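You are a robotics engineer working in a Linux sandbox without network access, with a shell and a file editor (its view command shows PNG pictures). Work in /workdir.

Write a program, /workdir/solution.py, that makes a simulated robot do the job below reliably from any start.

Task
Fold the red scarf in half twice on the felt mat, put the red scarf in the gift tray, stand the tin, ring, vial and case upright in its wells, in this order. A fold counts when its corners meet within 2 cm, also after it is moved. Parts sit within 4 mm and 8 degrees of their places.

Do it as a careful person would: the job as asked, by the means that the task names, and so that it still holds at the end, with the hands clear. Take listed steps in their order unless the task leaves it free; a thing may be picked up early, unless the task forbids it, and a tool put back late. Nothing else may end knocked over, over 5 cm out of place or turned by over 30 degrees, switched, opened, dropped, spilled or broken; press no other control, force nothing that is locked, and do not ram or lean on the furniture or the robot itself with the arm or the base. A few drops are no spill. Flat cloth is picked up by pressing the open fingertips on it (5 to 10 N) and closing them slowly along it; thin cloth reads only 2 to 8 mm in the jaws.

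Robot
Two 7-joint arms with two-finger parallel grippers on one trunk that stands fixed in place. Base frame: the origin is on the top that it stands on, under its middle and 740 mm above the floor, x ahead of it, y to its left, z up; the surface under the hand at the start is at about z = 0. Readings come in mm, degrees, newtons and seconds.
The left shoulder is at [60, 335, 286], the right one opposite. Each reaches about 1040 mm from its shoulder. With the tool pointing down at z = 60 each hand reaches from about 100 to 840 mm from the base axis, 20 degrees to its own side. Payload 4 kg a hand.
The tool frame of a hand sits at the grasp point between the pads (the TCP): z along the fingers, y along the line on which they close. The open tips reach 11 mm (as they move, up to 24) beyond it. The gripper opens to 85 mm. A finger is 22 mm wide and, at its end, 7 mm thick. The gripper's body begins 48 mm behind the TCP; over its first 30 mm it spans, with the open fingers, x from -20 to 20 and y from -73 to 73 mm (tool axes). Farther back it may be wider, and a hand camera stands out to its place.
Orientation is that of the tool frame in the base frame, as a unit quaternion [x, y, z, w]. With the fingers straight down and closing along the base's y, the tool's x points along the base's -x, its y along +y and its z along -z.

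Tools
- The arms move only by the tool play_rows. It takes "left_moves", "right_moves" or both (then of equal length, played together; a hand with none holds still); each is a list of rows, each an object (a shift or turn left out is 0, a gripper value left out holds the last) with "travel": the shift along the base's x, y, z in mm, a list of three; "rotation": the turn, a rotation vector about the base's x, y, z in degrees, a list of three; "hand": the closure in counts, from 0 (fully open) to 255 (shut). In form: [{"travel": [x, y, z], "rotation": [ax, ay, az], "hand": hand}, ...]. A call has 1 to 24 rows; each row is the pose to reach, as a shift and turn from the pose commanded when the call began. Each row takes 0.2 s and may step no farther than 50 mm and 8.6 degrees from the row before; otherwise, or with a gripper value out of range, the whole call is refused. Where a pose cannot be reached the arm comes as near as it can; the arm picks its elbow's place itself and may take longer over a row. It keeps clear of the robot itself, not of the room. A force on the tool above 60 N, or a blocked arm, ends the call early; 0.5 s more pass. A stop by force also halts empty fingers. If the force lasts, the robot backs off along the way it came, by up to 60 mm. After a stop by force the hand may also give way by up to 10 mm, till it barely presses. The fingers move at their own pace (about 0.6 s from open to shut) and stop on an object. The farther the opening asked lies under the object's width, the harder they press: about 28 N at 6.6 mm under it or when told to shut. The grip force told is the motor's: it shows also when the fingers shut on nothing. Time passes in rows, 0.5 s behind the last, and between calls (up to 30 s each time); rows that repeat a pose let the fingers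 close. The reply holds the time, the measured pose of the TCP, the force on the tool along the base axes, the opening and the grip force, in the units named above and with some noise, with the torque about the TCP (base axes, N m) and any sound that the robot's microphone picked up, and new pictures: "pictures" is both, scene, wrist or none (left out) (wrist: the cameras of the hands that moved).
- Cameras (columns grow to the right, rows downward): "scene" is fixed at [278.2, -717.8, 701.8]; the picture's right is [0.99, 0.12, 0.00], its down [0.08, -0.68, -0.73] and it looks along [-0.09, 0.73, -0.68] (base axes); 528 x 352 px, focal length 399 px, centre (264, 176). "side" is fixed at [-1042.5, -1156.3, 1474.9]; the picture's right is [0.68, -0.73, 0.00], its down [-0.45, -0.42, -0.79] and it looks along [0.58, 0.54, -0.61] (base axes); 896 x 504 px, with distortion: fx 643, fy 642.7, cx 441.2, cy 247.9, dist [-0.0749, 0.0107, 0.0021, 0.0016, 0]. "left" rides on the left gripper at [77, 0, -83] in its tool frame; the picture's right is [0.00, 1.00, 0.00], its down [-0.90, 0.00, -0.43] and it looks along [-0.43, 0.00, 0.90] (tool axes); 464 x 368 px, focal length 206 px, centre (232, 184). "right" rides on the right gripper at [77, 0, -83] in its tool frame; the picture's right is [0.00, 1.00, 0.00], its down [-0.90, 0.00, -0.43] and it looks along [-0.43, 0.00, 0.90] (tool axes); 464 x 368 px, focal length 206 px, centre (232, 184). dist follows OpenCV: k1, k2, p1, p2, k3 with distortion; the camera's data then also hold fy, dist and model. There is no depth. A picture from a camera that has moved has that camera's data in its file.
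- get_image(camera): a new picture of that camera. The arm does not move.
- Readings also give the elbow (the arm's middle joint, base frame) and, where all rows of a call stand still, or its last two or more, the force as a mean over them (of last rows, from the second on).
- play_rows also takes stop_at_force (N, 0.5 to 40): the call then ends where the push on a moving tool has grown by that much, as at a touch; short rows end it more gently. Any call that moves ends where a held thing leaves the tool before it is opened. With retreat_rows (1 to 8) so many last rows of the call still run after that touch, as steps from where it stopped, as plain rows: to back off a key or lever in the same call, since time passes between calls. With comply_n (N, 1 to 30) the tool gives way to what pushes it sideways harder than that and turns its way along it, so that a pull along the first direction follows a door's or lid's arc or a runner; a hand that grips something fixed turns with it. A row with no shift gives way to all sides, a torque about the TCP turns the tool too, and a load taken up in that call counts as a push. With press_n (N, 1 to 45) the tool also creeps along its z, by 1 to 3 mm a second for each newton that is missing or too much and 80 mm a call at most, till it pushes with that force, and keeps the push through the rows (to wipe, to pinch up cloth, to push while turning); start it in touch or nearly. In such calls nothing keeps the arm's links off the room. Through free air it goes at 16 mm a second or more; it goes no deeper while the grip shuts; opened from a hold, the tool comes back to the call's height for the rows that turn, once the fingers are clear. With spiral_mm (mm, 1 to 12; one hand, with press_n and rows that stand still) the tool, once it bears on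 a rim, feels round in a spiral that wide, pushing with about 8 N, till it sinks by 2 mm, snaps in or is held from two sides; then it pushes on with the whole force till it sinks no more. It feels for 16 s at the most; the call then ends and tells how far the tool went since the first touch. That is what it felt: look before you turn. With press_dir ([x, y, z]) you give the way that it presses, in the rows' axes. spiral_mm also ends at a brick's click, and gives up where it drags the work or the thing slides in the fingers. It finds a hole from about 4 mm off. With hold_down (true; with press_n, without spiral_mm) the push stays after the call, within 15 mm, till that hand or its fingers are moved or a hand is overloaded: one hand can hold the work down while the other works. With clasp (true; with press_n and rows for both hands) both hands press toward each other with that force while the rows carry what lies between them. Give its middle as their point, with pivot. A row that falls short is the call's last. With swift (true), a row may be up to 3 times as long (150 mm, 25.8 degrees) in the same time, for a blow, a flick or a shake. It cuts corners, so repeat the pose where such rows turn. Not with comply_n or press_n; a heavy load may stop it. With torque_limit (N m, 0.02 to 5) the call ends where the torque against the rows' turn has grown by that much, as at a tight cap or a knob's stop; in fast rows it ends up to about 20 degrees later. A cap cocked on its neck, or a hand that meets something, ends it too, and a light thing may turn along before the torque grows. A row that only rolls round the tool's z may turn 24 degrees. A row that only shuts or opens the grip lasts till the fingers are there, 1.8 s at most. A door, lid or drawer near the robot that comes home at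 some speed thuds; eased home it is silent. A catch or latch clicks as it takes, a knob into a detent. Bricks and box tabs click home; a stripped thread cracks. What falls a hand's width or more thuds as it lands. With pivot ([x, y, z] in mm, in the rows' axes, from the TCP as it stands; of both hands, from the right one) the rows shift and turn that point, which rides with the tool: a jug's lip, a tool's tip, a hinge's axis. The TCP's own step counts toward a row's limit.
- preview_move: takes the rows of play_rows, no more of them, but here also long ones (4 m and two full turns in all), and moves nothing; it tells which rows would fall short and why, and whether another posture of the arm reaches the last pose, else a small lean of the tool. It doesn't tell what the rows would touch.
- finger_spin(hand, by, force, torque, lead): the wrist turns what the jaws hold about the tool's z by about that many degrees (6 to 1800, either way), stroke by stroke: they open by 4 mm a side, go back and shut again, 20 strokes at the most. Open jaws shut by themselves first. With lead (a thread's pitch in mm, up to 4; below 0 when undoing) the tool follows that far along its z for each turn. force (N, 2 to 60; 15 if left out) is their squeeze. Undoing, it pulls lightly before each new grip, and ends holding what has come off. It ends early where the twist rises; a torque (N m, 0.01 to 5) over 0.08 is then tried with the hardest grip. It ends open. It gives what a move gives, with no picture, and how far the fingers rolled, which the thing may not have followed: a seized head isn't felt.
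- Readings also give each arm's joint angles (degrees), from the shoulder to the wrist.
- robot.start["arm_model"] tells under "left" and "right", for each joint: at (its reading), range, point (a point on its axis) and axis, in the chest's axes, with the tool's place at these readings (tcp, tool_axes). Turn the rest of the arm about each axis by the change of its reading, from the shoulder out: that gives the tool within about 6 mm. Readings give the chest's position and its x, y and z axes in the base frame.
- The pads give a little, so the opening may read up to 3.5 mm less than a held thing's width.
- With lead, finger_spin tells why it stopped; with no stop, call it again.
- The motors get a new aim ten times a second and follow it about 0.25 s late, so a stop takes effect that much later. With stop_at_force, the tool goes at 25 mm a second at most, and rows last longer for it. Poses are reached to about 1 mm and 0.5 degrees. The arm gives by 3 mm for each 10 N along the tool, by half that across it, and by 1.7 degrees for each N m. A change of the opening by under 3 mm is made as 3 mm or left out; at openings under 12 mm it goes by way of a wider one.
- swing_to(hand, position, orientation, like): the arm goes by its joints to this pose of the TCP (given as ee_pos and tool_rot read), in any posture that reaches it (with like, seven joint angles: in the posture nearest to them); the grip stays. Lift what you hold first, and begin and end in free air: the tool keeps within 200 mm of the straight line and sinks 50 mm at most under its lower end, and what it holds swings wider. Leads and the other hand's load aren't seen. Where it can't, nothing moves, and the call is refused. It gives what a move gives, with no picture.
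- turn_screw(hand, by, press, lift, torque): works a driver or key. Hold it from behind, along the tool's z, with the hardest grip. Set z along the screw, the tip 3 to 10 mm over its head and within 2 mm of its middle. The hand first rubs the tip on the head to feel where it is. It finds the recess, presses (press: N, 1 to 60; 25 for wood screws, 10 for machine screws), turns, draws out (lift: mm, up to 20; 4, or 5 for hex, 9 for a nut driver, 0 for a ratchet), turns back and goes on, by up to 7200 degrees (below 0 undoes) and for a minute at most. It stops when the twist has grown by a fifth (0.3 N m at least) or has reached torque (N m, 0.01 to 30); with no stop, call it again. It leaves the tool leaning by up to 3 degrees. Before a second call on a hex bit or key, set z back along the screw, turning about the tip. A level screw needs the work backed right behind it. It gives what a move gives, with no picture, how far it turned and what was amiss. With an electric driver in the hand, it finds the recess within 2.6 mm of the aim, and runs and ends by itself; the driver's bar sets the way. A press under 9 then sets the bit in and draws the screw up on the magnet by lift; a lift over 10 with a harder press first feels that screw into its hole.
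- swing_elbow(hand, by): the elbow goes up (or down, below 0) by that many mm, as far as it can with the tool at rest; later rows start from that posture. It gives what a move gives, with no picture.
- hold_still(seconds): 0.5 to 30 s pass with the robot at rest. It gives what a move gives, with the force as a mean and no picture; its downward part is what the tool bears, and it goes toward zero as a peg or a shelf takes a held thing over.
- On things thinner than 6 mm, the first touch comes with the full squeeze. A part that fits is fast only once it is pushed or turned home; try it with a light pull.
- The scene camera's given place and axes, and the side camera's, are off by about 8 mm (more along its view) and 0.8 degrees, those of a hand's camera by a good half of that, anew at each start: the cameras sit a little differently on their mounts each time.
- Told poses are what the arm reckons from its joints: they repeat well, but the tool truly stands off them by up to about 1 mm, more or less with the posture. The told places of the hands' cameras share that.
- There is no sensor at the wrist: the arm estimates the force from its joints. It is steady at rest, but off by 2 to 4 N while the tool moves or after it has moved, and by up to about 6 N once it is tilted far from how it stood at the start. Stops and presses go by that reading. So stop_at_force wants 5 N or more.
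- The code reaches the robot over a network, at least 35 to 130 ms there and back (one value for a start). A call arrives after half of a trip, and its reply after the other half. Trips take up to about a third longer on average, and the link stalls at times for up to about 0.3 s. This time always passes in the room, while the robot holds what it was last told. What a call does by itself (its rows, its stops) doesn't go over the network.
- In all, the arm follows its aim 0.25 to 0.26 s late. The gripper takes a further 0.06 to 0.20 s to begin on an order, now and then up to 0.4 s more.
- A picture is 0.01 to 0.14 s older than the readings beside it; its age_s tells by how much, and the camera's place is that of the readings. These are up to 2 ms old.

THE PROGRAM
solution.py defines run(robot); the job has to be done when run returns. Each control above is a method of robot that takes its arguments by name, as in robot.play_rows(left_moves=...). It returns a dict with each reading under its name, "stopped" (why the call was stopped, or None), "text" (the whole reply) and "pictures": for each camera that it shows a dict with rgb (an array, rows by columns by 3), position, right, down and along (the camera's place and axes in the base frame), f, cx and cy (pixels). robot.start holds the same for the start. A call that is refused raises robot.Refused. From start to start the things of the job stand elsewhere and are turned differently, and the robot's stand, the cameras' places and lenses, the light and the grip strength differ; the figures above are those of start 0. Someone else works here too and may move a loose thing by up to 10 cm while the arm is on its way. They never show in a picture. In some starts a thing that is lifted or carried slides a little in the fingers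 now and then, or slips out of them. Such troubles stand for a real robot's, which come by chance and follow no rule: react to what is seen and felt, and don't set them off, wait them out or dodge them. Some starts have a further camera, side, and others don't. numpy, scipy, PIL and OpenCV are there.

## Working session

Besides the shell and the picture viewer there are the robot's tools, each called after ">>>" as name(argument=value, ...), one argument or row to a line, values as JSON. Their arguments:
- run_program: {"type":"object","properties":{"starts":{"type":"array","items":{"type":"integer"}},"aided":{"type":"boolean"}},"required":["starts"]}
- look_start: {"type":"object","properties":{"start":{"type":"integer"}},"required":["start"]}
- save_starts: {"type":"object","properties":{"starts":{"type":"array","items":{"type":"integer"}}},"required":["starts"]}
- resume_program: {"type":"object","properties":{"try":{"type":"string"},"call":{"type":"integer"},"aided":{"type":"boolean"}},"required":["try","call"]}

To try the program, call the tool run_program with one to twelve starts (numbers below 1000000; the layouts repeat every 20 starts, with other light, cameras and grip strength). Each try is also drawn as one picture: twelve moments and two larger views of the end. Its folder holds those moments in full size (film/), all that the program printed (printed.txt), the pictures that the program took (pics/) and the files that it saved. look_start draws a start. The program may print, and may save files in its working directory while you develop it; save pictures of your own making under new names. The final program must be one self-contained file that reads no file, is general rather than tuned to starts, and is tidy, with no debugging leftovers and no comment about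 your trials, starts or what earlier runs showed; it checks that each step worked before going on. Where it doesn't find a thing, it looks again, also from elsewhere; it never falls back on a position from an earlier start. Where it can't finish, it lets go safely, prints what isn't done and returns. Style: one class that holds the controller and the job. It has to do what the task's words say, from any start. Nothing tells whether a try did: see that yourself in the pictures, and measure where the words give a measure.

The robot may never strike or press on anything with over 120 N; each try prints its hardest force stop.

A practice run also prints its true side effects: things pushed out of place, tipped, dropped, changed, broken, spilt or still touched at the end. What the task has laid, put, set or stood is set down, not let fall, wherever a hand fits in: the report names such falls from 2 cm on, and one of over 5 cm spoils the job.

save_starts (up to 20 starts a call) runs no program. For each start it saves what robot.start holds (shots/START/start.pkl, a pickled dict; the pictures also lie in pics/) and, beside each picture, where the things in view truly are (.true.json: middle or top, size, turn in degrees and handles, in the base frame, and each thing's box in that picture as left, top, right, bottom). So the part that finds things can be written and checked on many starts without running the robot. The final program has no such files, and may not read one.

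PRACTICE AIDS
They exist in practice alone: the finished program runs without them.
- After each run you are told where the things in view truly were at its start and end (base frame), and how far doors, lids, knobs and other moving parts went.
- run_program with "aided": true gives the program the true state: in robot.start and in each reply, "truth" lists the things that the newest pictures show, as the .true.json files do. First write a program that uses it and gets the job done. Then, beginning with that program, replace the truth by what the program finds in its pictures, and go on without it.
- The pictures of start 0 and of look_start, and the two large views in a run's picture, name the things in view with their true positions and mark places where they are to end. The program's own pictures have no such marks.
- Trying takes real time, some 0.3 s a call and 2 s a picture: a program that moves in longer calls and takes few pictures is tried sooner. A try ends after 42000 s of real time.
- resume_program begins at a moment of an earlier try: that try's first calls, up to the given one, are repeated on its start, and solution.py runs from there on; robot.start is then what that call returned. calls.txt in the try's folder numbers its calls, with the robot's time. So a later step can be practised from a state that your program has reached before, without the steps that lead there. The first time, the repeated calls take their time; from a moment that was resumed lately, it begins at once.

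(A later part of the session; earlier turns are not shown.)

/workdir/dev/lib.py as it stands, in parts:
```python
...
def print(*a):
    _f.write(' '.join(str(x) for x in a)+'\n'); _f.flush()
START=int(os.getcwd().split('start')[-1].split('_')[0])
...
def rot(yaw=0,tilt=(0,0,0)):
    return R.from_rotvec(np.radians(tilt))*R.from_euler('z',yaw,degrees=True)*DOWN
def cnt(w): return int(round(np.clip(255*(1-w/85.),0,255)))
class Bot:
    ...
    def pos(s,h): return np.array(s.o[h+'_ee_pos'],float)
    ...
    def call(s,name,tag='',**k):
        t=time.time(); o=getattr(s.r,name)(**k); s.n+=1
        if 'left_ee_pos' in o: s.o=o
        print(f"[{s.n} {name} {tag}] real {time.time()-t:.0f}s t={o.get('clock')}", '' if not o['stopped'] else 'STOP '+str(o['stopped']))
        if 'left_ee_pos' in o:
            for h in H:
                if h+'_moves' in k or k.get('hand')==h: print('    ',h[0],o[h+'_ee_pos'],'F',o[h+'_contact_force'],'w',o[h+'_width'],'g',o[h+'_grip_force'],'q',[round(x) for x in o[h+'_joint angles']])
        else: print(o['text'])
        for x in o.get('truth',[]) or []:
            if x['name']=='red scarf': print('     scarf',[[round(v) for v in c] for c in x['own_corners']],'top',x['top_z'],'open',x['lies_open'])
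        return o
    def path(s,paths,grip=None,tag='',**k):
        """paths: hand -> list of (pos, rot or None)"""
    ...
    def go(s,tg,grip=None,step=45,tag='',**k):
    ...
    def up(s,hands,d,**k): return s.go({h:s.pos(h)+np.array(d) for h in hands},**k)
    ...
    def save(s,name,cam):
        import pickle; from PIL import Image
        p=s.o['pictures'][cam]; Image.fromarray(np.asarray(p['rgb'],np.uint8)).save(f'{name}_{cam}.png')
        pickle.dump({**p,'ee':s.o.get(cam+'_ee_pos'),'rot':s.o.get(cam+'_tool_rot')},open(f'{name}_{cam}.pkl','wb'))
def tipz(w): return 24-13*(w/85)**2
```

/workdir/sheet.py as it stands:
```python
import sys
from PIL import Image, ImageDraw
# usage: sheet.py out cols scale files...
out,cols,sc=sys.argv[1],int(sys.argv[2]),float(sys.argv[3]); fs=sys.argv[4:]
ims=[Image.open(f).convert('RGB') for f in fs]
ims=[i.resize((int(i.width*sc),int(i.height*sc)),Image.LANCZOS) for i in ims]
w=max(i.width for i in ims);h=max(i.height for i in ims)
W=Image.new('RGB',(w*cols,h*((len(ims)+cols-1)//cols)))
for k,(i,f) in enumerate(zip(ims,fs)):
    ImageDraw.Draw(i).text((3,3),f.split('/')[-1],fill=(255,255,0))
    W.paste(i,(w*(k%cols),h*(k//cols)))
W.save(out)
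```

>>> run_program(
  starts=[14,4,11,13,34,24],
  aided=true,
)

```text
start 14: the program ran to its end; ended at 23 s after 10 calls; force stops 0; side effects: none; picture: runs/004_start14/film.png
truly, at the start (base frame, mm): red scarf middle [400.0, 53.0, 3.0], its own corners [[220.0, 233.0, 3.0], [220.0, -127.0, 3.0], [580.0, -127.0, 3.0], [580.0, 233.0, 3.0]], 100% lying open; felt mat top [460.0, 73.0, 3.0], turned 90.0 degrees; gift tray top [292.0, -337.0, 4.0], turned 90.0 degrees; hair pin tin middle [150.0, -597.0, 13.0], turned -50.0 degrees; wooden scarf ring middle [526.0, -609.0, 13.0], turned 136.0 degrees; glitter vial middle [460.0, -618.0, 21.0], turned 139.0 degrees; brooch case middle [389.0, -598.0, 15.0], turned -114.0 degrees; gift tray middle [292.0, -377.0, 15.0], turned -90.0 degrees; small wicker basket middle [496.0, -387.0, 20.0], turned -90.0 degrees; bare hair stick middle [232.0, -746.0, 22.0], turned -90.0 degrees; bare hair stick middle [232.0, -784.0, 22.0], turned -90.0 degrees; stick rest middle [210.0, -785.0, 11.0], turned -90.0 degrees; bare hair stick middle [232.0, -822.0, 22.0], turned -90.0 degrees
truly, at the end (base frame, mm): red scarf middle [409.0, 54.0, 3.0], its own corners [[231.0, 235.0, 3.0], [230.0, -125.0, 3.0], [580.0, -115.0, 3.0], [582.0, 219.0, 3.0]], 97% lying open; felt mat top [460.0, 73.0, 3.0], turned 90.0 degrees; gift tray top [292.0, -337.0, 4.0], turned 90.0 degrees; hair pin tin middle [150.0, -597.0, 13.0], turned -50.0 degrees; wooden scarf ring middle [526.0, -609.0, 13.0], turned 136.0 degrees; glitter vial middle [460.0, -618.0, 21.0], turned 139.0 degrees; brooch case middle [389.0, -598.0, 15.0], turned -114.0 degrees; folded teal t-shirt middle [345.0, 468.0, 31.0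], turned -89.0 degrees; folded teal t-shirt middle [355.0, 472.0, 10.0], turned -91.0 degrees; gift tray middle [292.0, -377.0, 15.0], turned -90.0 degrees; small wicker basket middle [496.0, -387.0, 20.0], turned -90.0 degrees

start 4: the program ran to its end; ended at 20 s after 9 calls; force stops 0; side effects: none; picture: runs/004_start4/film.png
truly, at the start (base frame, mm): red scarf middle [400.0, 53.0, 3.0], its own corners [[220.0, 233.0, 3.0], [220.0, -127.0, 3.0], [580.0, -127.0, 3.0], [580.0, 233.0, 3.0]], 100% lying open; felt mat top [460.0, 73.0, 3.0], turned 90.0 degrees; gift tray top [292.0, -337.0, 4.0], turned 90.0 degrees; hair pin tin middle [566.0, -609.0, 13.0], turned 148.0 degrees; wooden scarf ring middle [144.0, -638.0, 13.0], turned 179.0 degrees; glitter vial middle [202.0, -559.0, 21.0], turned -104.0 degrees; brooch case middle [487.0, -625.0, 15.0], turned 161.0 degrees; bare hair stick middle [232.0, -784.0, 22.0], turned -90.0 degrees; bare hair stick middle [232.0, -746.0, 22.0], turned -90.0 degrees; bare hair stick middle [232.0, -822.0, 22.0], turned -90.0 degrees; stick rest middle [210.0, -785.0, 11.0], turned -90.0 degrees; pearl bead middle [210.0, -930.0, 11.0], turned -90.0 degrees; pearl bead middle [260.0, -930.0, 11.0], turned -90.0 degrees; spacer bead middle [160.0, -930.0, 8.0], turned -90.0 degrees; bead tray middle [210.0, -1030.0, 5.0], turned -90.0 degrees; small wicker basket middle [498.0, -390.0, 20.0], turned -91.0 degrees
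truly, at the end (base frame, mm): red scarf middle [415.0, 55.0, 4.0], its own corners [[237.0, 236.0, 3.0], [236.0, -124.0, 3.0], [587.0, -106.0, 3.0], [584.0, 215.0, 3.0]], 96% lying open; felt mat top [460.0, 73.0, 3.0], turned 90.0 degrees; gift tray top [292.0, -337.0, 4.0], turned 90.0 degrees; hair pin tin middle [566.0, -609.0, 13.0], turned 148.0 degrees; wooden scarf ring middle [144.0, -638.0, 13.0], turned 179.0 degrees; glitter vial middle [202.0, -559.0, 21.0], turned -104.0 degrees; brooch case middle [487.0, -625.0, 15.0], turned 161.0 degrees; folded teal t-shirt middle [345.0, 468.0, 31.0], turned -89.0 degrees; folded teal t-shirt middle [355.0, 472.0, 10.0], turned -91.0 degrees; gift tray middle [292.0, -377.0, 15.0], turned -90.0 degrees; small wicker basket middle [498.0, -390.0, 20.0], turned -91.0 degrees

start 11: the program ran to its end; ended at 25 s after 9 calls; force stops 0; side effects: none; picture: runs/004_start11/film.png
truly, at the start (base frame, mm): red scarf middle [400.0, 53.0, 3.0], its own corners [[220.0, 233.0, 3.0], [220.0, -127.0, 3.0], [580.0, -127.0, 3.0], [580.0, 233.0, 3.0]], 100% lying open; felt mat top [460.0, 73.0, 3.0], turned 90.0 degrees; gift tray top [292.0, -337.0, 4.0], turned 90.0 degrees; hair pin tin middle [389.0, -616.0, 13.0], turned -72.0 degrees; wooden scarf ring middle [167.0, -580.0, 13.0], turned 93.0 degrees; glitter vial middle [100.0, -637.0, 21.0], turned 35.0 degrees; brooch case middle [513.0, -626.0, 15.0], turned 39.0 degrees; bare hair stick middle [232.0, -822.0, 22.0], turned -90.0 degrees; bare hair stick middle [232.0, -784.0, 22.0], turned -90.0 degrees; bare hair stick middle [232.0, -746.0, 22.0], turned -90.0 degrees; stick rest middle [210.0, -785.0, 11.0], turned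 -90.0 degrees; spacer bead middle [160.0, -930.0, 8.0], turned -90.0 degrees; pearl bead middle [210.0, -930.0, 11.0], turned -90.0 degrees; pearl bead middle [260.0, -930.0, 11.0], turned -90.0 degrees; bead tray middle [210.0, -1030.0, 5.0], turned -90.0 degrees; small wicker basket middle [522.0, -391.0, 20.0], turned -99.0 degrees
truly, at the end (base frame, mm): red scarf middle [410.0, 54.0, 3.0], its own corners [[232.0, 235.0, 3.0], [231.0, -125.0, 3.0], [572.0, -125.0, 3.0], [578.0, 230.0, 3.0]], 100% lying open; felt mat top [460.0, 73.0, 3.0], turned 90.0 degrees; gift tray top [292.0, -337.0, 4.0], turned 90.0 degrees; hair pin tin middle [389.0, -616.0, 13.0], turned -72.0 degrees; wooden scarf ring middle [167.0, -580.0, 13.0], turned 93.0 degrees; glitter vial middle [100.0, -637.0, 21.0], turned 35.0 degrees; brooch case middle [513.0, -626.0, 15.0], turned 39.0 degrees; folded teal t-shirt middle [345.0, 468.0, 31.0], turned -89.0 degrees; folded teal t-shirt middle [355.0, 472.0, 10.0], turned -91.0 degrees; gift tray middle [292.0, -377.0, 15.0], turned -90.0 degrees; small wicker basket middle [522.0, -391.0, 20.0], turned -99.0 degrees

start 13: the program ran to its end; ended at 12 s after 6 calls; force stops 0; side effects: none; picture: runs/004_start13/film.png
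truly, at the start (base frame, mm): red scarf middle [400.0, 53.0, 3.0], its own corners [[220.0, 233.0, 3.0], [220.0, -127.0, 3.0], [580.0, -127.0, 3.0], [580.0, 233.0, 3.0]], 100% lying open; felt mat top [460.0, 73.0, 3.0], turned 90.0 degrees; gift tray top [292.0, -337.0, 4.0], turned 90.0 degrees; hair pin tin middle [490.0, -626.0, 13.0], turned -103.0 degrees; wooden scarf ring middle [248.0, -629.0, 13.0], turned 62.0 degrees; glitter vial middle [131.0, -597.0, 21.0], turned -55.0 degrees; brooch case middle [358.0, -616.0, 15.0], turned -176.0 degrees; bare hair stick middle [232.0, -784.0, 22.0], turned -90.0 degrees; bare hair stick middle [232.0, -746.0, 22.0], turned -90.0 degrees; bare hair stick middle [232.0, -822.0, 22.0], turned -90.0 degrees; stick rest middle [210.0, -785.0, 11.0], turned -90.0 degrees; pearl bead middle [210.0, -930.0, 11.0], turned -90.0 degrees; pearl bead middle [260.0, -930.0, 11.0], turned -90.0 degrees; spacer bead middle [160.0, -930.0, 8.0], turned -90.0 degrees; bead tray middle [210.0, -1030.0, 5.0], turned -90.0 degrees
truly, at the end (base frame, mm): red scarf middle [417.0, 54.0, 4.0], its own corners [[235.0, 231.0, 3.0], [242.0, -129.0, 3.0], [572.0, -120.0, 3.0], [569.0, 234.0, 3.0]], 96% lying open; felt mat top [460.0, 73.0, 3.0], turned 90.0 degrees; gift tray top [292.0, -337.0, 4.0], turned 90.0 degrees; hair pin tin middle [490.0, -626.0, 13.0], turned -103.0 degrees; wooden scarf ring middle [248.0, -629.0, 13.0], turned 62.0 degrees; glitter vial middle [131.0, -597.0, 21.0], turned -55.0 degrees; brooch case middle [358.0, -616.0, 15.0], turned -176.0 degrees; small wicker basket middle [560.0, -394.0, 20.0], turned -97.0 degrees; folded teal t-shirt middle [345.0, 468.0, 31.0], turned -89.0 degrees;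 folded teal t-shirt middle [355.0, 472.0, 10.0], turned -91.0 degrees; wicker basket middle [645.0, 543.0, 45.0], turned -90.0 degrees; teal t-shirt middle [648.0, 552.0, 40.0], its own corners (two of the hem, then the upper outer ends) [[569.0, 547.0, 9.0], [641.0, 556.0, 9.0], [697.0, 454.0, 9.0], [593.0, 629.0, 9.0]], the middle of its top edge [732.0, 530.0, 13.0], 20% lying open; gift tray middle [292.0, -377.0, 15.0], turned -90.0 degrees

start 34: the program ran to its end; ended at 23 s after 9 calls; force stops 0; side effects: none; picture: runs/004_start34/film.png
truly, at the start (base frame, mm): red scarf middle [400.0, 53.0, 3.0], its own corners [[220.0, 233.0, 3.0], [220.0, -127.0, 3.0], [580.0, -127.0, 3.0], [580.0, 233.0, 3.0]], 100% lying open; felt mat top [460.0, 73.0, 3.0], turned 90.0 degrees; gift tray top [292.0, -338.0, 4.0], turned 90.0 degrees; hair pin tin middle [150.0, -597.0, 13.0], turned -50.0 degrees; wooden scarf ring middle [526.0, -609.0, 13.0], turned 136.0 degrees; glitter vial middle [460.0, -618.0, 21.0], turned 139.0 degrees; brooch case middle [388.0, -598.0, 15.0], turned -114.0 degrees; gift tray middle [292.0, -378.0, 15.0], turned -90.0 degrees; small wicker basket middle [496.0, -387.0, 20.0], turned -90.0 degrees; bare hair stick middle [232.0, -747.0, 22.0], turned -90.0 degrees; bare hair stick middle [232.0, -785.0, 22.0], turned -90.0 degrees; stick rest middle [210.0, -785.0, 11.0], turned -90.0 degrees; bare hair stick middle [232.0, -823.0, 22.0], turned -90.0 degrees
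truly, at the end (base frame, mm): red scarf middle [333.0, 76.0, 8.0], its own corners [[198.0, 227.0, 3.0], [270.0, -125.0, 3.0], [422.0, -47.0, 5.0], [233.0, 226.0, 11.0]], 52% lying open; felt mat top [460.0, 73.0, 3.0], turned 90.0 degrees; gift tray top [292.0, -338.0, 4.0], turned 90.0 degrees; hair pin tin middle [150.0, -597.0, 13.0], turned -50.0 degrees; wooden scarf ring middle [526.0, -609.0, 13.0], turned 136.0 degrees; glitter vial middle [460.0, -618.0, 21.0], turned 139.0 degrees; brooch case middle [388.0, -598.0, 15.0], turned -114.0 degrees; folded teal t-shirt middle [345.0, 468.0, 31.0], turned -89.0 degrees; folded teal t-shirt middle [355.0, 472.0, 10.0], turned -91.0 degrees; gift tray middle [292.0, -378.0, 15.0], turned -90.0 degrees; small wicker basket middle [496.0, -387.0, 20.0], turned -90.0 degrees

start 24: the program ran to its end; ended at 22 s after 9 calls; force stops 0; side effects: none; picture: runs/004_start24/film.png
truly, at the start (base frame, mm): red scarf middle [400.0, 53.0, 3.0], its own corners [[220.0, 233.0, 3.0], [220.0, -127.0, 3.0], [580.0, -127.0, 3.0], [580.0, 233.0, 3.0]], 100% lying open; felt mat top [460.0, 73.0, 3.0], turned 90.0 degrees; gift tray top [292.0, -337.0, 4.0], turned 90.0 degrees; hair pin tin middle [566.0, -609.0, 13.0], turned 148.0 degrees; wooden scarf ring middle [144.0, -638.0, 13.0], turned 179.0 degrees; glitter vial middle [202.0, -559.0, 21.0], turned -104.0 degrees; brooch case middle [487.0, -625.0, 15.0], turned 161.0 degrees; bare hair stick middle [232.0, -784.0, 22.0], turned -90.0 degrees; bare hair stick middle [232.0, -746.0, 22.0], turned -90.0 degrees; bare hair stick middle [232.0, -822.0, 22.0], turned -90.0 degrees; stick rest middle [210.0, -785.0, 11.0], turned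 -90.0 degrees; pearl bead middle [210.0, -930.0, 11.0], turned -90.0 degrees; pearl bead middle [260.0, -930.0, 11.0], turned -90.0 degrees; spacer bead middle [160.0, -930.0, 8.0], turned -90.0 degrees; bead tray middle [210.0, -1030.0, 5.0], turned -90.0 degrees
truly, at the end (base frame, mm): red scarf middle [293.0, 52.0, 6.0], its own corners [[259.0, 233.0, 3.0], [276.0, -127.0, 3.0], [209.0, -121.0, 13.0], [249.0, 201.0, 5.0]], 52% lying open; felt mat top [460.0, 73.0, 3.0], turned 90.0 degrees; gift tray top [292.0, -337.0, 4.0], turned 90.0 degrees; hair pin tin middle [566.0, -609.0, 13.0], turned 148.0 degrees; wooden scarf ring middle [144.0, -638.0, 13.0], turned 179.0 degrees; glitter vial middle [202.0, -559.0, 21.0], turned -104.0 degrees; brooch case middle [487.0, -625.0, 15.0], turned 161.0 degrees; folded teal t-shirt middle [345.0, 468.0, 31.0], turned -89.0 degrees; folded teal t-shirt middle [355.0, 472.0, 10.0], turned -91.0 degrees; gift tray middle [292.0, -377.0, 15.0], turned -90.0 degrees; small wicker basket middle [498.0, -390.0, 20.0], turned -91.0 degrees
```

```bash
cd /workdir; for s in 14 4 11 13 34 24; do d=runs/004_start$s; echo $d; sed 's/ q \[.*//' $d/log.txt | awk '/^\[[1-2] /{k=0} /^\[([4-9]) /{k=1} k' | tr -s ' ' | paste -sd' ' | sed 's/\[\([0-9]* play\)/\n[\1/g'; done
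```

```text
runs/004_start14

[4 play_rows close] real 57s t=11.5   l [569.0, 217.0, 27.7] F [-1.9, -2.6, 6.3] w 1.2 g 1.3  r [568.3, -111.3, 28.0] F [-0.6, 0.5, 7.9] w 0.0 g 18.0  scarf [[231, 235, 3], [230, -125, 3], [580, -114, 3], [581, 222, 3]] top 3.0 open 0.97 
[5 play_rows again] real 12s t=12.7   l [569.0, 217.0, 27.7] F [-1.8, -2.5, 6.3] w 1.2 g 0.7  r [568.3, -111.3, 28.0] F [-0.5, 0.5, 8.0] w 0.0 g 17.9  scarf [[231, 235, 3], [230, -125, 3], [580, -114, 3], [581, 222, 3]] top 3.0 open 0.97 
[6 play_rows up] real 11s t=16.0   l [399.3, 219.8, 152.5] F [-1.4, 0.1, 1.6] w 0.5 g 0.0  r [399.6, -111.7, 151.5] F [0.4, 0.2, -0.6] w 0.0 g 17.9  scarf [[231, 235, 3], [230, -125, 3], [580, -115, 3], [582, 219, 3]] top 3.0 open 0.97 
[7 play_rows over] real 7s t=19.6   l [244.9, 217.3, 76.8] F [0.3, 0.0, 2.3] w 0.5 g 0.0  r [240.0, -111.6, 69.6] F [0.4, -0.2, 0.1] w 0.0 g 17.3  scarf [[231, 235, 3], [230, -125, 3], [580, -115, 3], [582, 219, 3]] top 3.0 open 0.97 
[8 play_rows open] real 2s t=21.1   l [244.9, 217.3, 76.8] F [0.3, 0.3, 2.2] w 26.4 g 0.0  r [240.1, -111.7, 69.5] F [0.6, -0.2, 0.0] w 25.9 g 0.0  scarf [[231, 235, 3], [230, -125, 3], [580, -115, 3], [582, 219, 3]] top 3.0 open 0.97 
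[9 play_rows up] real 2s t=22.0   l [244.3, 217.4, 137.1] F [0.5, -0.9, 0.8] w 26.4 g 0.1  r [239.9, -111.9, 129.1] F [0.4, -0.7, -0.7] w 25.9 g 0.0  scarf [[231, 235, 3], [230, -125, 3], [580, -115, 3], [582, 219, 3]] top 3.0 open 0.97 
[10 play_rows ] real 3s t=23.4   l [290.5, 183.0, 169.7] F [-0.9, -1.7, -0.3] w 26.4 g 0.1  r [290.1, -76.5, 170.0] F [-0.2, 0.0, -0.8] w 25.9 g 0.1  scarf [[231, 235, 3], [230, -125, 3], [580, -115, 3], [582, 219, 3]] top 3.0 open 0.97
runs/004_start4

[4 play_rows close] real 20s t=9.2   l [569.2, 212.5, 27.5] F [-1.7, -1.6, 6.8] w 0.0 g 21.2  r [568.6, -107.0, 27.9] F [-0.5, 0.3, 6.1] w 0.0 g 21.7  scarf [[237, 236, 3], [236, -124, 3], [581, -110, 3], [581, 217, 3]] top 16.0 open 0.95 
[5 play_rows up] real 17s t=12.9   l [399.0, 215.8, 152.3] F [0.4, 0.9, -0.4] w 0.0 g 21.6  r [400.5, -107.4, 152.2] F [-0.4, -0.8, 1.0] w 0.0 g 21.6  scarf [[237, 236, 3], [236, -124, 3], [587, -106, 3], [584, 215, 3]] top 15.0 open 0.96 
[6 play_rows over] real 6s t=15.7   l [244.5, 213.9, 75.6] F [-1.0, 0.1, 0.2] w 0.0 g 21.9  r [239.4, -108.3, 69.0] F [-0.6, 0.5, 2.1] w 0.0 g 22.1  scarf [[237, 236, 3], [236, -124, 3], [587, -106, 3], [584, 215, 3]] top 15.0 open 0.96 
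[7 play_rows open] real 3s t=17.2   l [244.6, 213.8, 75.5] F [-1.0, 0.2, 0.3] w 34.0 g 0.1  r [239.6, -108.3, 69.1] F [-0.7, 0.5, 2.1] w 34.0 g 0.1  scarf [[237, 236, 3], [236, -124, 3], [587, -106, 3], [584, 215, 3]] top 15.0 open 0.96 
[8 play_rows up] real 2s t=18.2   l [244.7, 213.8, 136.1] F [-1.7, 0.3, -0.9] w 34.0 g 0.1  r [240.0, -107.7, 129.0] F [0.3, 0.1, -0.3] w 34.0 g 0.1  scarf [[237, 236, 3], [236, -124, 3], [587, -106, 3], [584, 215, 3]] top 15.0 open 0.96 
[9 play_rows ] real 4s t=20.2   l [289.3, 182.5, 170.1] F [-0.7, 0.8, 0.5] w 34.0 g 0.0  r [289.1, -77.7, 170.3] F [-1.5, -0.1, 0.2] w 34.0 g 0.1  scarf [[237, 236, 3], [236, -124, 3], [587, -106, 3], [584, 215, 3]] top 15.0 open 0.96
runs/004_start11

[4 play_rows close] real 14s t=8.8   l [564.8, 220.9, 27.9] F [0.2, -0.8, 6.4] w 0.0 g 32.8  r [565.3, -114.5, 28.0] F [-0.2, -0.3, 6.4] w 0.0 g 33.2  scarf [[231, 235, 3], [231, -125, 3], [569, -126, 3], [575, 231, 3]] top 3.0 open 1.0 
[5 play_rows up] real 13s t=12.3   l [399.5, 221.3, 151.5] F [0.5, -2.4, 0.7] w 0.0 g 33.2  r [399.6, -115.3, 149.4] F [1.8, 0.5, -0.1] w 0.0 g 32.3  scarf [[232, 235, 3], [231, -125, 3], [572, -125, 3], [578, 230, 3]] top 3.0 open 1.0 
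[6 play_rows over] real 14s t=19.3   l [244.5, 220.7, 68.8] F [-1.8, 1.6, 0.8] w 0.0 g 33.3  r [237.5, -114.6, 49.3] F [1.7, 0.1, 1.0] w 0.0 g 33.2  scarf [[232, 235, 3], [231, -125, 3], [572, -125, 3], [578, 230, 3]] top 3.0 open 1.0 
[7 play_rows open] real 3s t=20.8   l [244.5, 220.8, 68.8] F [-1.8, 1.6, 0.8] w 25.9 g 0.1  r [237.4, -114.5, 49.5] F [1.6, 0.1, 0.8] w 25.9 g 0.2  scarf [[232, 235, 3], [231, -125, 3], [572, -125, 3], [578, 230, 3]] top 3.0 open 1.0 
[8 play_rows up] real 2s t=21.7   l [244.2, 220.4, 128.8] F [-0.8, -0.4, 1.5] w 25.9 g 0.1  r [236.9, -114.6, 110.3] F [0.4, 1.0, -0.1] w 25.9 g 0.0  scarf [[232, 235, 3], [231, -125, 3], [572, -125, 3], [578, 230, 3]] top 3.0 open 1.0 
[9 play_rows ] real 5s t=24.7   l [289.8, 182.6, 169.5] F [-2.3, -0.2, 1.4] w 25.9 g 0.1  r [290.6, -76.1, 169.3] F [1.2, 0.3, 0.6] w 25.9 g 0.0  scarf [[232, 235, 3], [231, -125, 3], [572, -125, 3], [578, 230, 3]] top 3.0 open 1.0
runs/004_start13

[4 play_rows close] real 20s t=9.9   l [560.9, 220.7, 28.2] F [-2.4, 0.0, 7.0] w 0.8 g 24.7  r [560.5, -113.9, 28.0] F [-1.5, 0.8, 7.5] w 0.0 g 14.1  scarf [[235, 230, 3], [240, -130, 3], [565, -125, 3], [566, 233, 3]] top 18.0 open 0.94 
[5 play_rows again] real 13s t=11.1   l [560.9, 220.7, 28.2] F [-2.4, 0.0, 7.0] w 0.8 g 25.1  r [560.5, -113.9, 28.0] F [-1.5, 0.8, 7.6] w 0.0 g 14.3  scarf [[235, 230, 3], [240, -130, 3], [565, -125, 3], [566, 233, 3]] top 18.0 open 0.94 
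[6 play_rows up] real 16s t=12.4 STOP stopped in row 4 (left hand): the held thing left the tool; the commanded pose is now the measured one  l [536.3, 221.4, 90.7] F [-0.1, -0.4, 0.7] w 0.0 g 20.2  r [536.5, -116.1, 91.8] F [1.6, 0.2, 1.0] w 0.0 g 13.9  scarf [[235, 231, 3], [242, -129, 3], [572, -120, 3], [569, 234, 3]] top 17.0 open 0.96
runs/004_start34

[4 play_rows close] real 22s t=7.9   l [566.5, 220.5, 28.1] F [-2.5, 0.4, 6.7] w 1.6 g 21.9  r [567.3, -115.3, 28.4] F [-3.7, -0.4, 6.9] w 0.0 g 17.5  scarf [[241, 238, 3], [236, -122, 3], [567, -125, 3], [567, 229, 3]] top 9.0 open 0.98 
[5 play_rows up] real 27s t=10.9   l [400.4, 221.6, 153.3] F [0.9, 0.1, 0.1] w 1.6 g 22.3  r [400.3, -115.9, 153.3] F [-1.4, -0.4, -2.1] w 0.0 g 17.4  scarf [[200, 228, 3], [269, -126, 3], [503, -85, 20], [400, 230, 129]] top 134.0 open 0.72 
[6 play_rows over] real 51s t=17.7   l [242.4, 219.7, 69.8] F [0.3, 1.6, 1.0] w 1.6 g 22.1  r [234.2, -114.7, 49.1] F [-0.4, 0.0, -0.6] w 0.0 g 17.8  scarf [[198, 227, 3], [270, -125, 3], [422, -47, 5], [242, 229, 45]] top 51.0 open 0.52 
[7 play_rows open] real 8s t=19.2   l [242.5, 219.7, 69.9] F [0.2, 1.7, 1.0] w 36.4 g 0.0  r [234.1, -114.8, 49.4] F [-0.8, 0.1, -0.7] w 36.0 g 0.1  scarf [[198, 227, 3], [270, -125, 3], [422, -47, 5], [233, 226, 10]] top 35.0 open 0.52 
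[8 play_rows up] real 2s t=20.2   l [241.9, 219.4, 130.0] F [0.6, 1.6, -0.1] w 36.4 g 0.1  r [233.5, -114.9, 109.9] F [-0.1, -0.6, -3.1] w 36.0 g 0.0  scarf [[198, 227, 3], [270, -125, 3], [422, -47, 5], [233, 226, 11]] top 35.0 open 0.52 
[9 play_rows ] real 5s t=23.2   l [290.3, 182.7, 169.3] F [-0.5, 1.6, -0.5] w 36.4 g 0.0  r [290.2, -76.6, 169.8] F [-1.6, -0.6, -1.3] w 36.0 g 0.0  scarf [[198, 227, 3], [270, -125, 3], [422, -47, 5], [233, 226, 11]] top 35.0 open 0.52
runs/004_start24

[4 play_rows close] real 19s t=9.7   l [569.8, 219.6, 28.1] F [-1.9, -4.5, 6.3] w 1.6 g 38.9  r [570.5, -113.3, 28.0] F [-3.4, 3.6, 7.1] w 1.2 g 38.4  scarf [[257, 238, 3], [253, -122, 3], [568, -115, 9], [571, 220, 3]] top 13.0 open 0.92 
[5 play_rows up] real 32s t=12.5   l [399.9, 225.3, 153.9] F [1.2, -3.7, 0.3] w 1.6 g 39.1  r [399.3, -120.0, 152.8] F [0.9, 2.8, -1.1] w 1.2 g 39.0  scarf [[260, 233, 3], [275, -127, 3], [397, -122, 135], [402, 227, 128]] top 139.0 open 0.48 
[6 play_rows over] real 28s t=15.4   l [247.5, 224.0, 86.0] F [-0.6, -2.8, -0.1] w 1.6 g 39.2  r [238.8, -117.5, 70.1] F [1.7, 3.1, 1.3] w 1.2 g 39.4  scarf [[259, 233, 3], [276, -126, 3], [237, -120, 52], [250, 226, 59]] top 71.0 open 0.44 
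[7 play_rows open] real 11s t=16.9   l [247.7, 223.9, 85.9] F [-0.8, -0.7, -0.1] w 40.4 g 0.0  r [239.5, -118.1, 69.4] F [0.4, 2.2, 0.7] w 40.4 g 0.0  scarf [[259, 233, 3], [276, -127, 3], [210, -122, 13], [249, 200, 5]] top 28.0 open 0.52 
[8 play_rows up] real 4s t=17.8   l [247.2, 224.5, 146.1] F [0.5, 0.3, -1.2] w 40.4 g 0.0  r [239.1, -118.0, 128.6] F [-0.5, 0.5, -2.6] w 40.4 g 0.0  scarf [[259, 233, 3], [276, -127, 3], [209, -121, 13], [249, 201, 5]] top 28.0 open 0.52 
[9 play_rows ] real 8s t=21.9   l [290.8, 183.0, 169.3] F [-0.9, 0.4, 0.4] w 40.4 g 0.1  r [289.7, -76.6, 170.5] F [-1.6, 1.8, -4.5] w 40.4 g 0.1  scarf [[259, 233, 3], [276, -127, 3], [209, -121, 13], [249, 201, 5]] top 28.0 open 0.52
```

```bash
cd /workdir; ls runs; F=""; for s in 14 4 11 13 34 24; do F="$F runs/004_start$s/1close_left.png runs/004_start$s/1close_right.png"; done; python3 - $F <<'E'
import sys
from PIL import Image, ImageDraw
fs=sys.argv[1:]
W=Image.new('RGB',(440*4,330*3))
for k,f in enumerate(fs):
    i=Image.open(f).crop((122,100,342,265)).resize((440,330),Image.LANCZOS); ImageDraw.Draw(i).text((3,3),f[9:],fill=(255,255,0)); W.paste(i,(440*(k%4),330*(k//4)))
W.save('pics/a.png')
E
python3 sheet.py pics/b.png 4 1 runs/004_start24/{2up,3over,4end}_left.png runs/004_start14/2up_left.png runs/004_start24/{2up,3over,4end}_right.png runs/004_start34/3over_left.png
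```

```text
002_start14
003_start14
003_start19
004_start11
004_start13
004_start14
004_start24
004_start34
004_start4
```

View /workdir/pics/a.png

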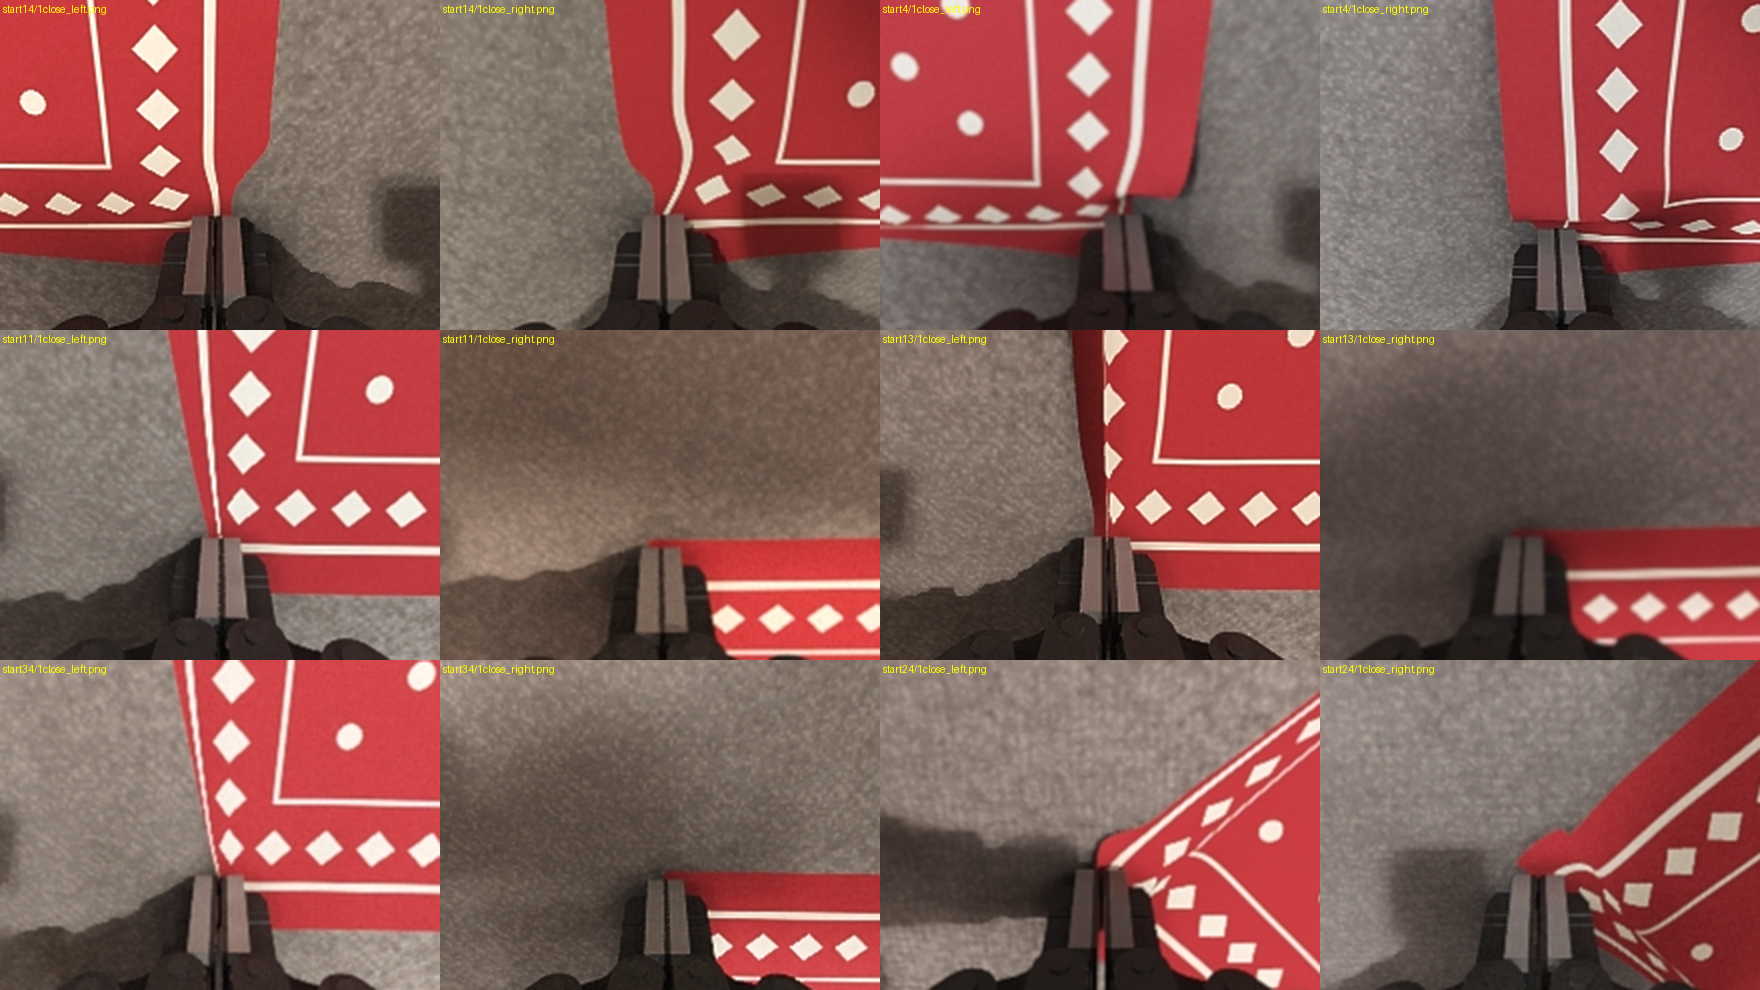

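View /workdir/pics/b.png

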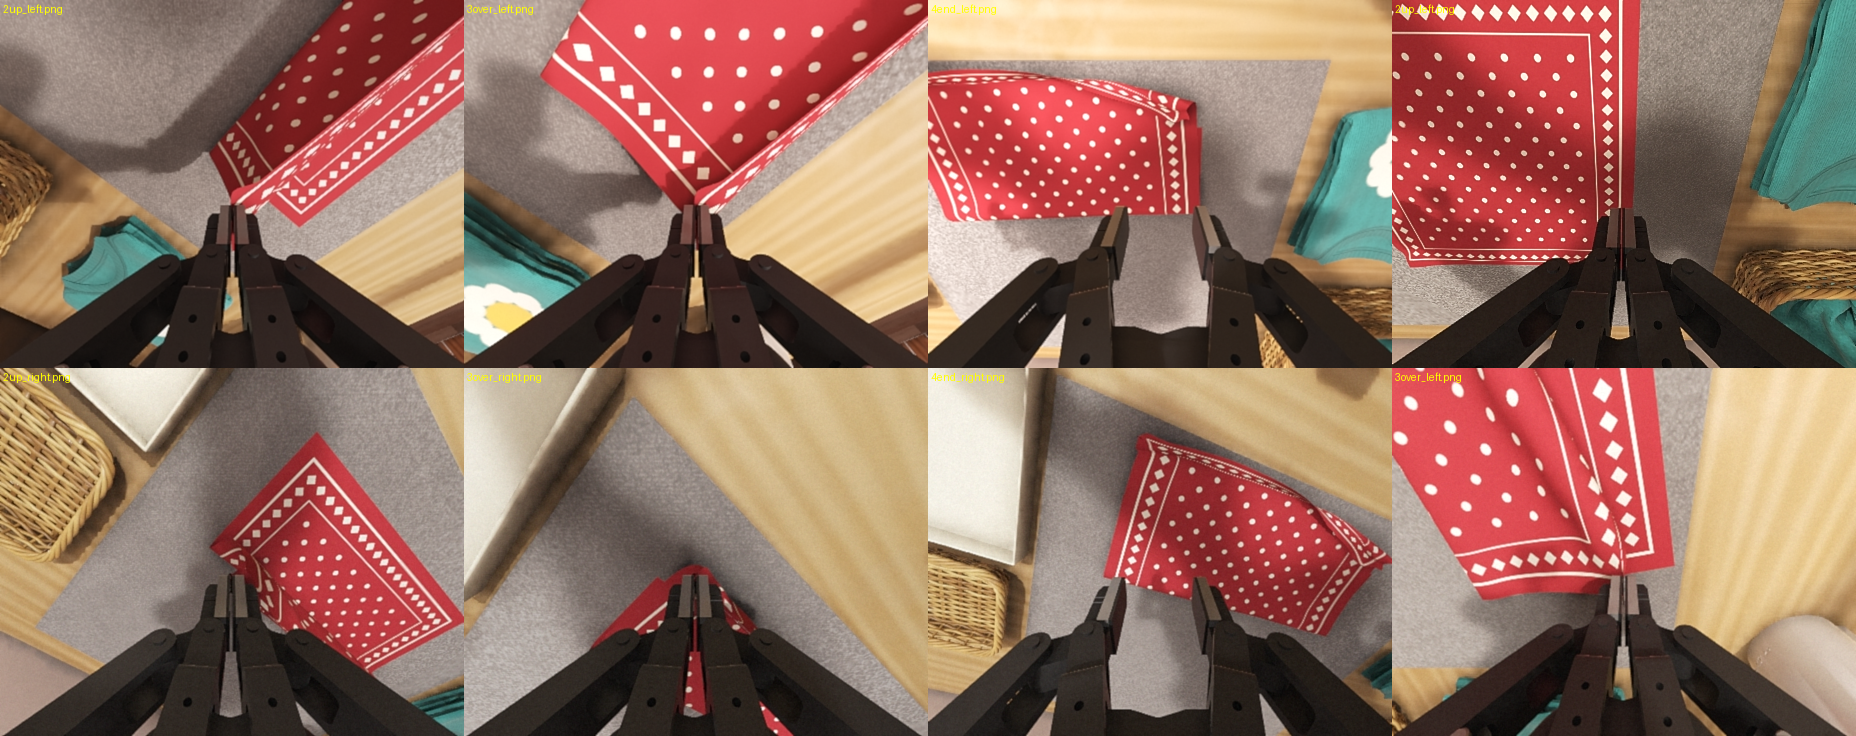

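```bash
cd /workdir; python3 - <<'E'
s=open('dev/lib.py').read()
a=s.index("        print(f\"[{s.n}"); b=s.index("        return o\n    def path")
s=s[:a]+'''        line=f"[{s.n} {tag or name}] r{time.time()-t:.0f} t={o.get('clock')}"
        if 'left_ee_pos' in o:
            for h in H:
                if h+'_moves' in k or k.get('hand')==h: line+=f" {h[0]}{[round(v) for v in o[h+'_ee_pos']]} F{[round(v) for v in o[h+'_contact_force']]} w{o[h+'_width']} g{o[h+'_grip_force']:.0f}".replace(', ',',')
        for x in o.get('truth',[]) or []:
            if x['name']=='red scarf':
                s.scarf=x; line+=f" S{[[round(v) for v in c] for c in x['own_corners']]} top{x['top_z']:.0f} op{x['lies_open']}".replace(', ',',')
        extra=[l for l in o['text'].split('\\n') if not l.startswith(('clock','left_','right_','chest','left joints allow','right joints allow'))]
        print(line,*extra)
'''+s[b:]
s+='''
def pinch(b,spec,force=7,pictures='none',tag=''):
    """spec: hand -> (corner xy, inward unit xy, d, g, keep, yaw); keep=1 holds the inner finger still"""
    P={};W={}
    for h,(c,u,d,g,keep,yaw) in spec.items():
        W[h]=d+g; P[h]=np.r_[np.array(c[:2])+np.array(u)*(d-g)/2,0]
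    b.go({h:(P[h]+[0,0,60],rot(spec[h][5])) for h in spec},grip={h:cnt(W[h]) for h in spec},tag='over')
    b.go({h:P[h]+[0,0,tipz(W[h])+5] for h in spec},tag='down')
    b.rows({h:[{}]*2 for h in spec},press_n=force,tag='press')
    n=max(2,int((min(W.values())-6)/4.5))
    rows={}
    for h,(c,u,d,g,keep,yaw) in spec.items():
        rows[h]=[{'hand':cnt(W[h]+(6-W[h])*(i+1)/n),'travel':(np.r_[u,0]*keep*(W[h]-6)/2*(i+1)/n).tolist()} for i in range(n)]
    b.rows(rows,press_n=force,tag='close')
    return b.rows({h:[{'hand':255}] for h in spec},tag='shut'+tag,pictures=pictures)
'''
open('dev/lib.py','w').write(s)
E
cat > solution.py <<'E'
import sys; sys.path.insert(0,'/workdir/dev')
from lib import *
V={14:[(15,10,1),(22,10,1)],4:[(22,10,1),(30,10,1)],11:[(30,10,1),(15,10,1)],13:[(22,10,0),(10,15,1)],34:[(10,15,1),(30,4,0)],24:[(40,8,1),(22,10,0)]}
def run(robot):
    b=Bot(robot); b.scarf=[x for x in robot.start['truth'] if x['name']=='red scarf'][0]
    q=0.5**.5
    for k,(d,g,keep) in enumerate(V[START]):
        C=b.scarf['own_corners']
        if k==0: spec={'left':(C[3],(-q,-q),d,g,keep,135),'right':(C[2],(-q,q),d,g,keep,45)}
        else: spec={'left':(C[0],(q,-q),d,g,keep,45),'right':(C[1],(q,q),d,g,keep,135)}
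        print('== test',d,g,keep)
        pinch(b,spec,pictures='wrist')
        for h in H: b.save(f'{k}a',h)
        p={h:b.pos(h) for h in H}
        sx=-1 if k==0 else 1
        b.go({h:p[h]+[sx*30,0,120] for h in H},step=25,tag='lift')
        b.go({h:p[h]+[-sx*(60 if k==0 else 0),0,5] for h in H},step=25,tag='lower')
        b.rows({h:[{'hand':cnt(25)}] for h in H},tag='open')
        b.up(H,[0,0,70],tag='up',pictures='wrist')
        for h in H: b.save(f'{k}b',h)
E
```

```text
(no output)
```

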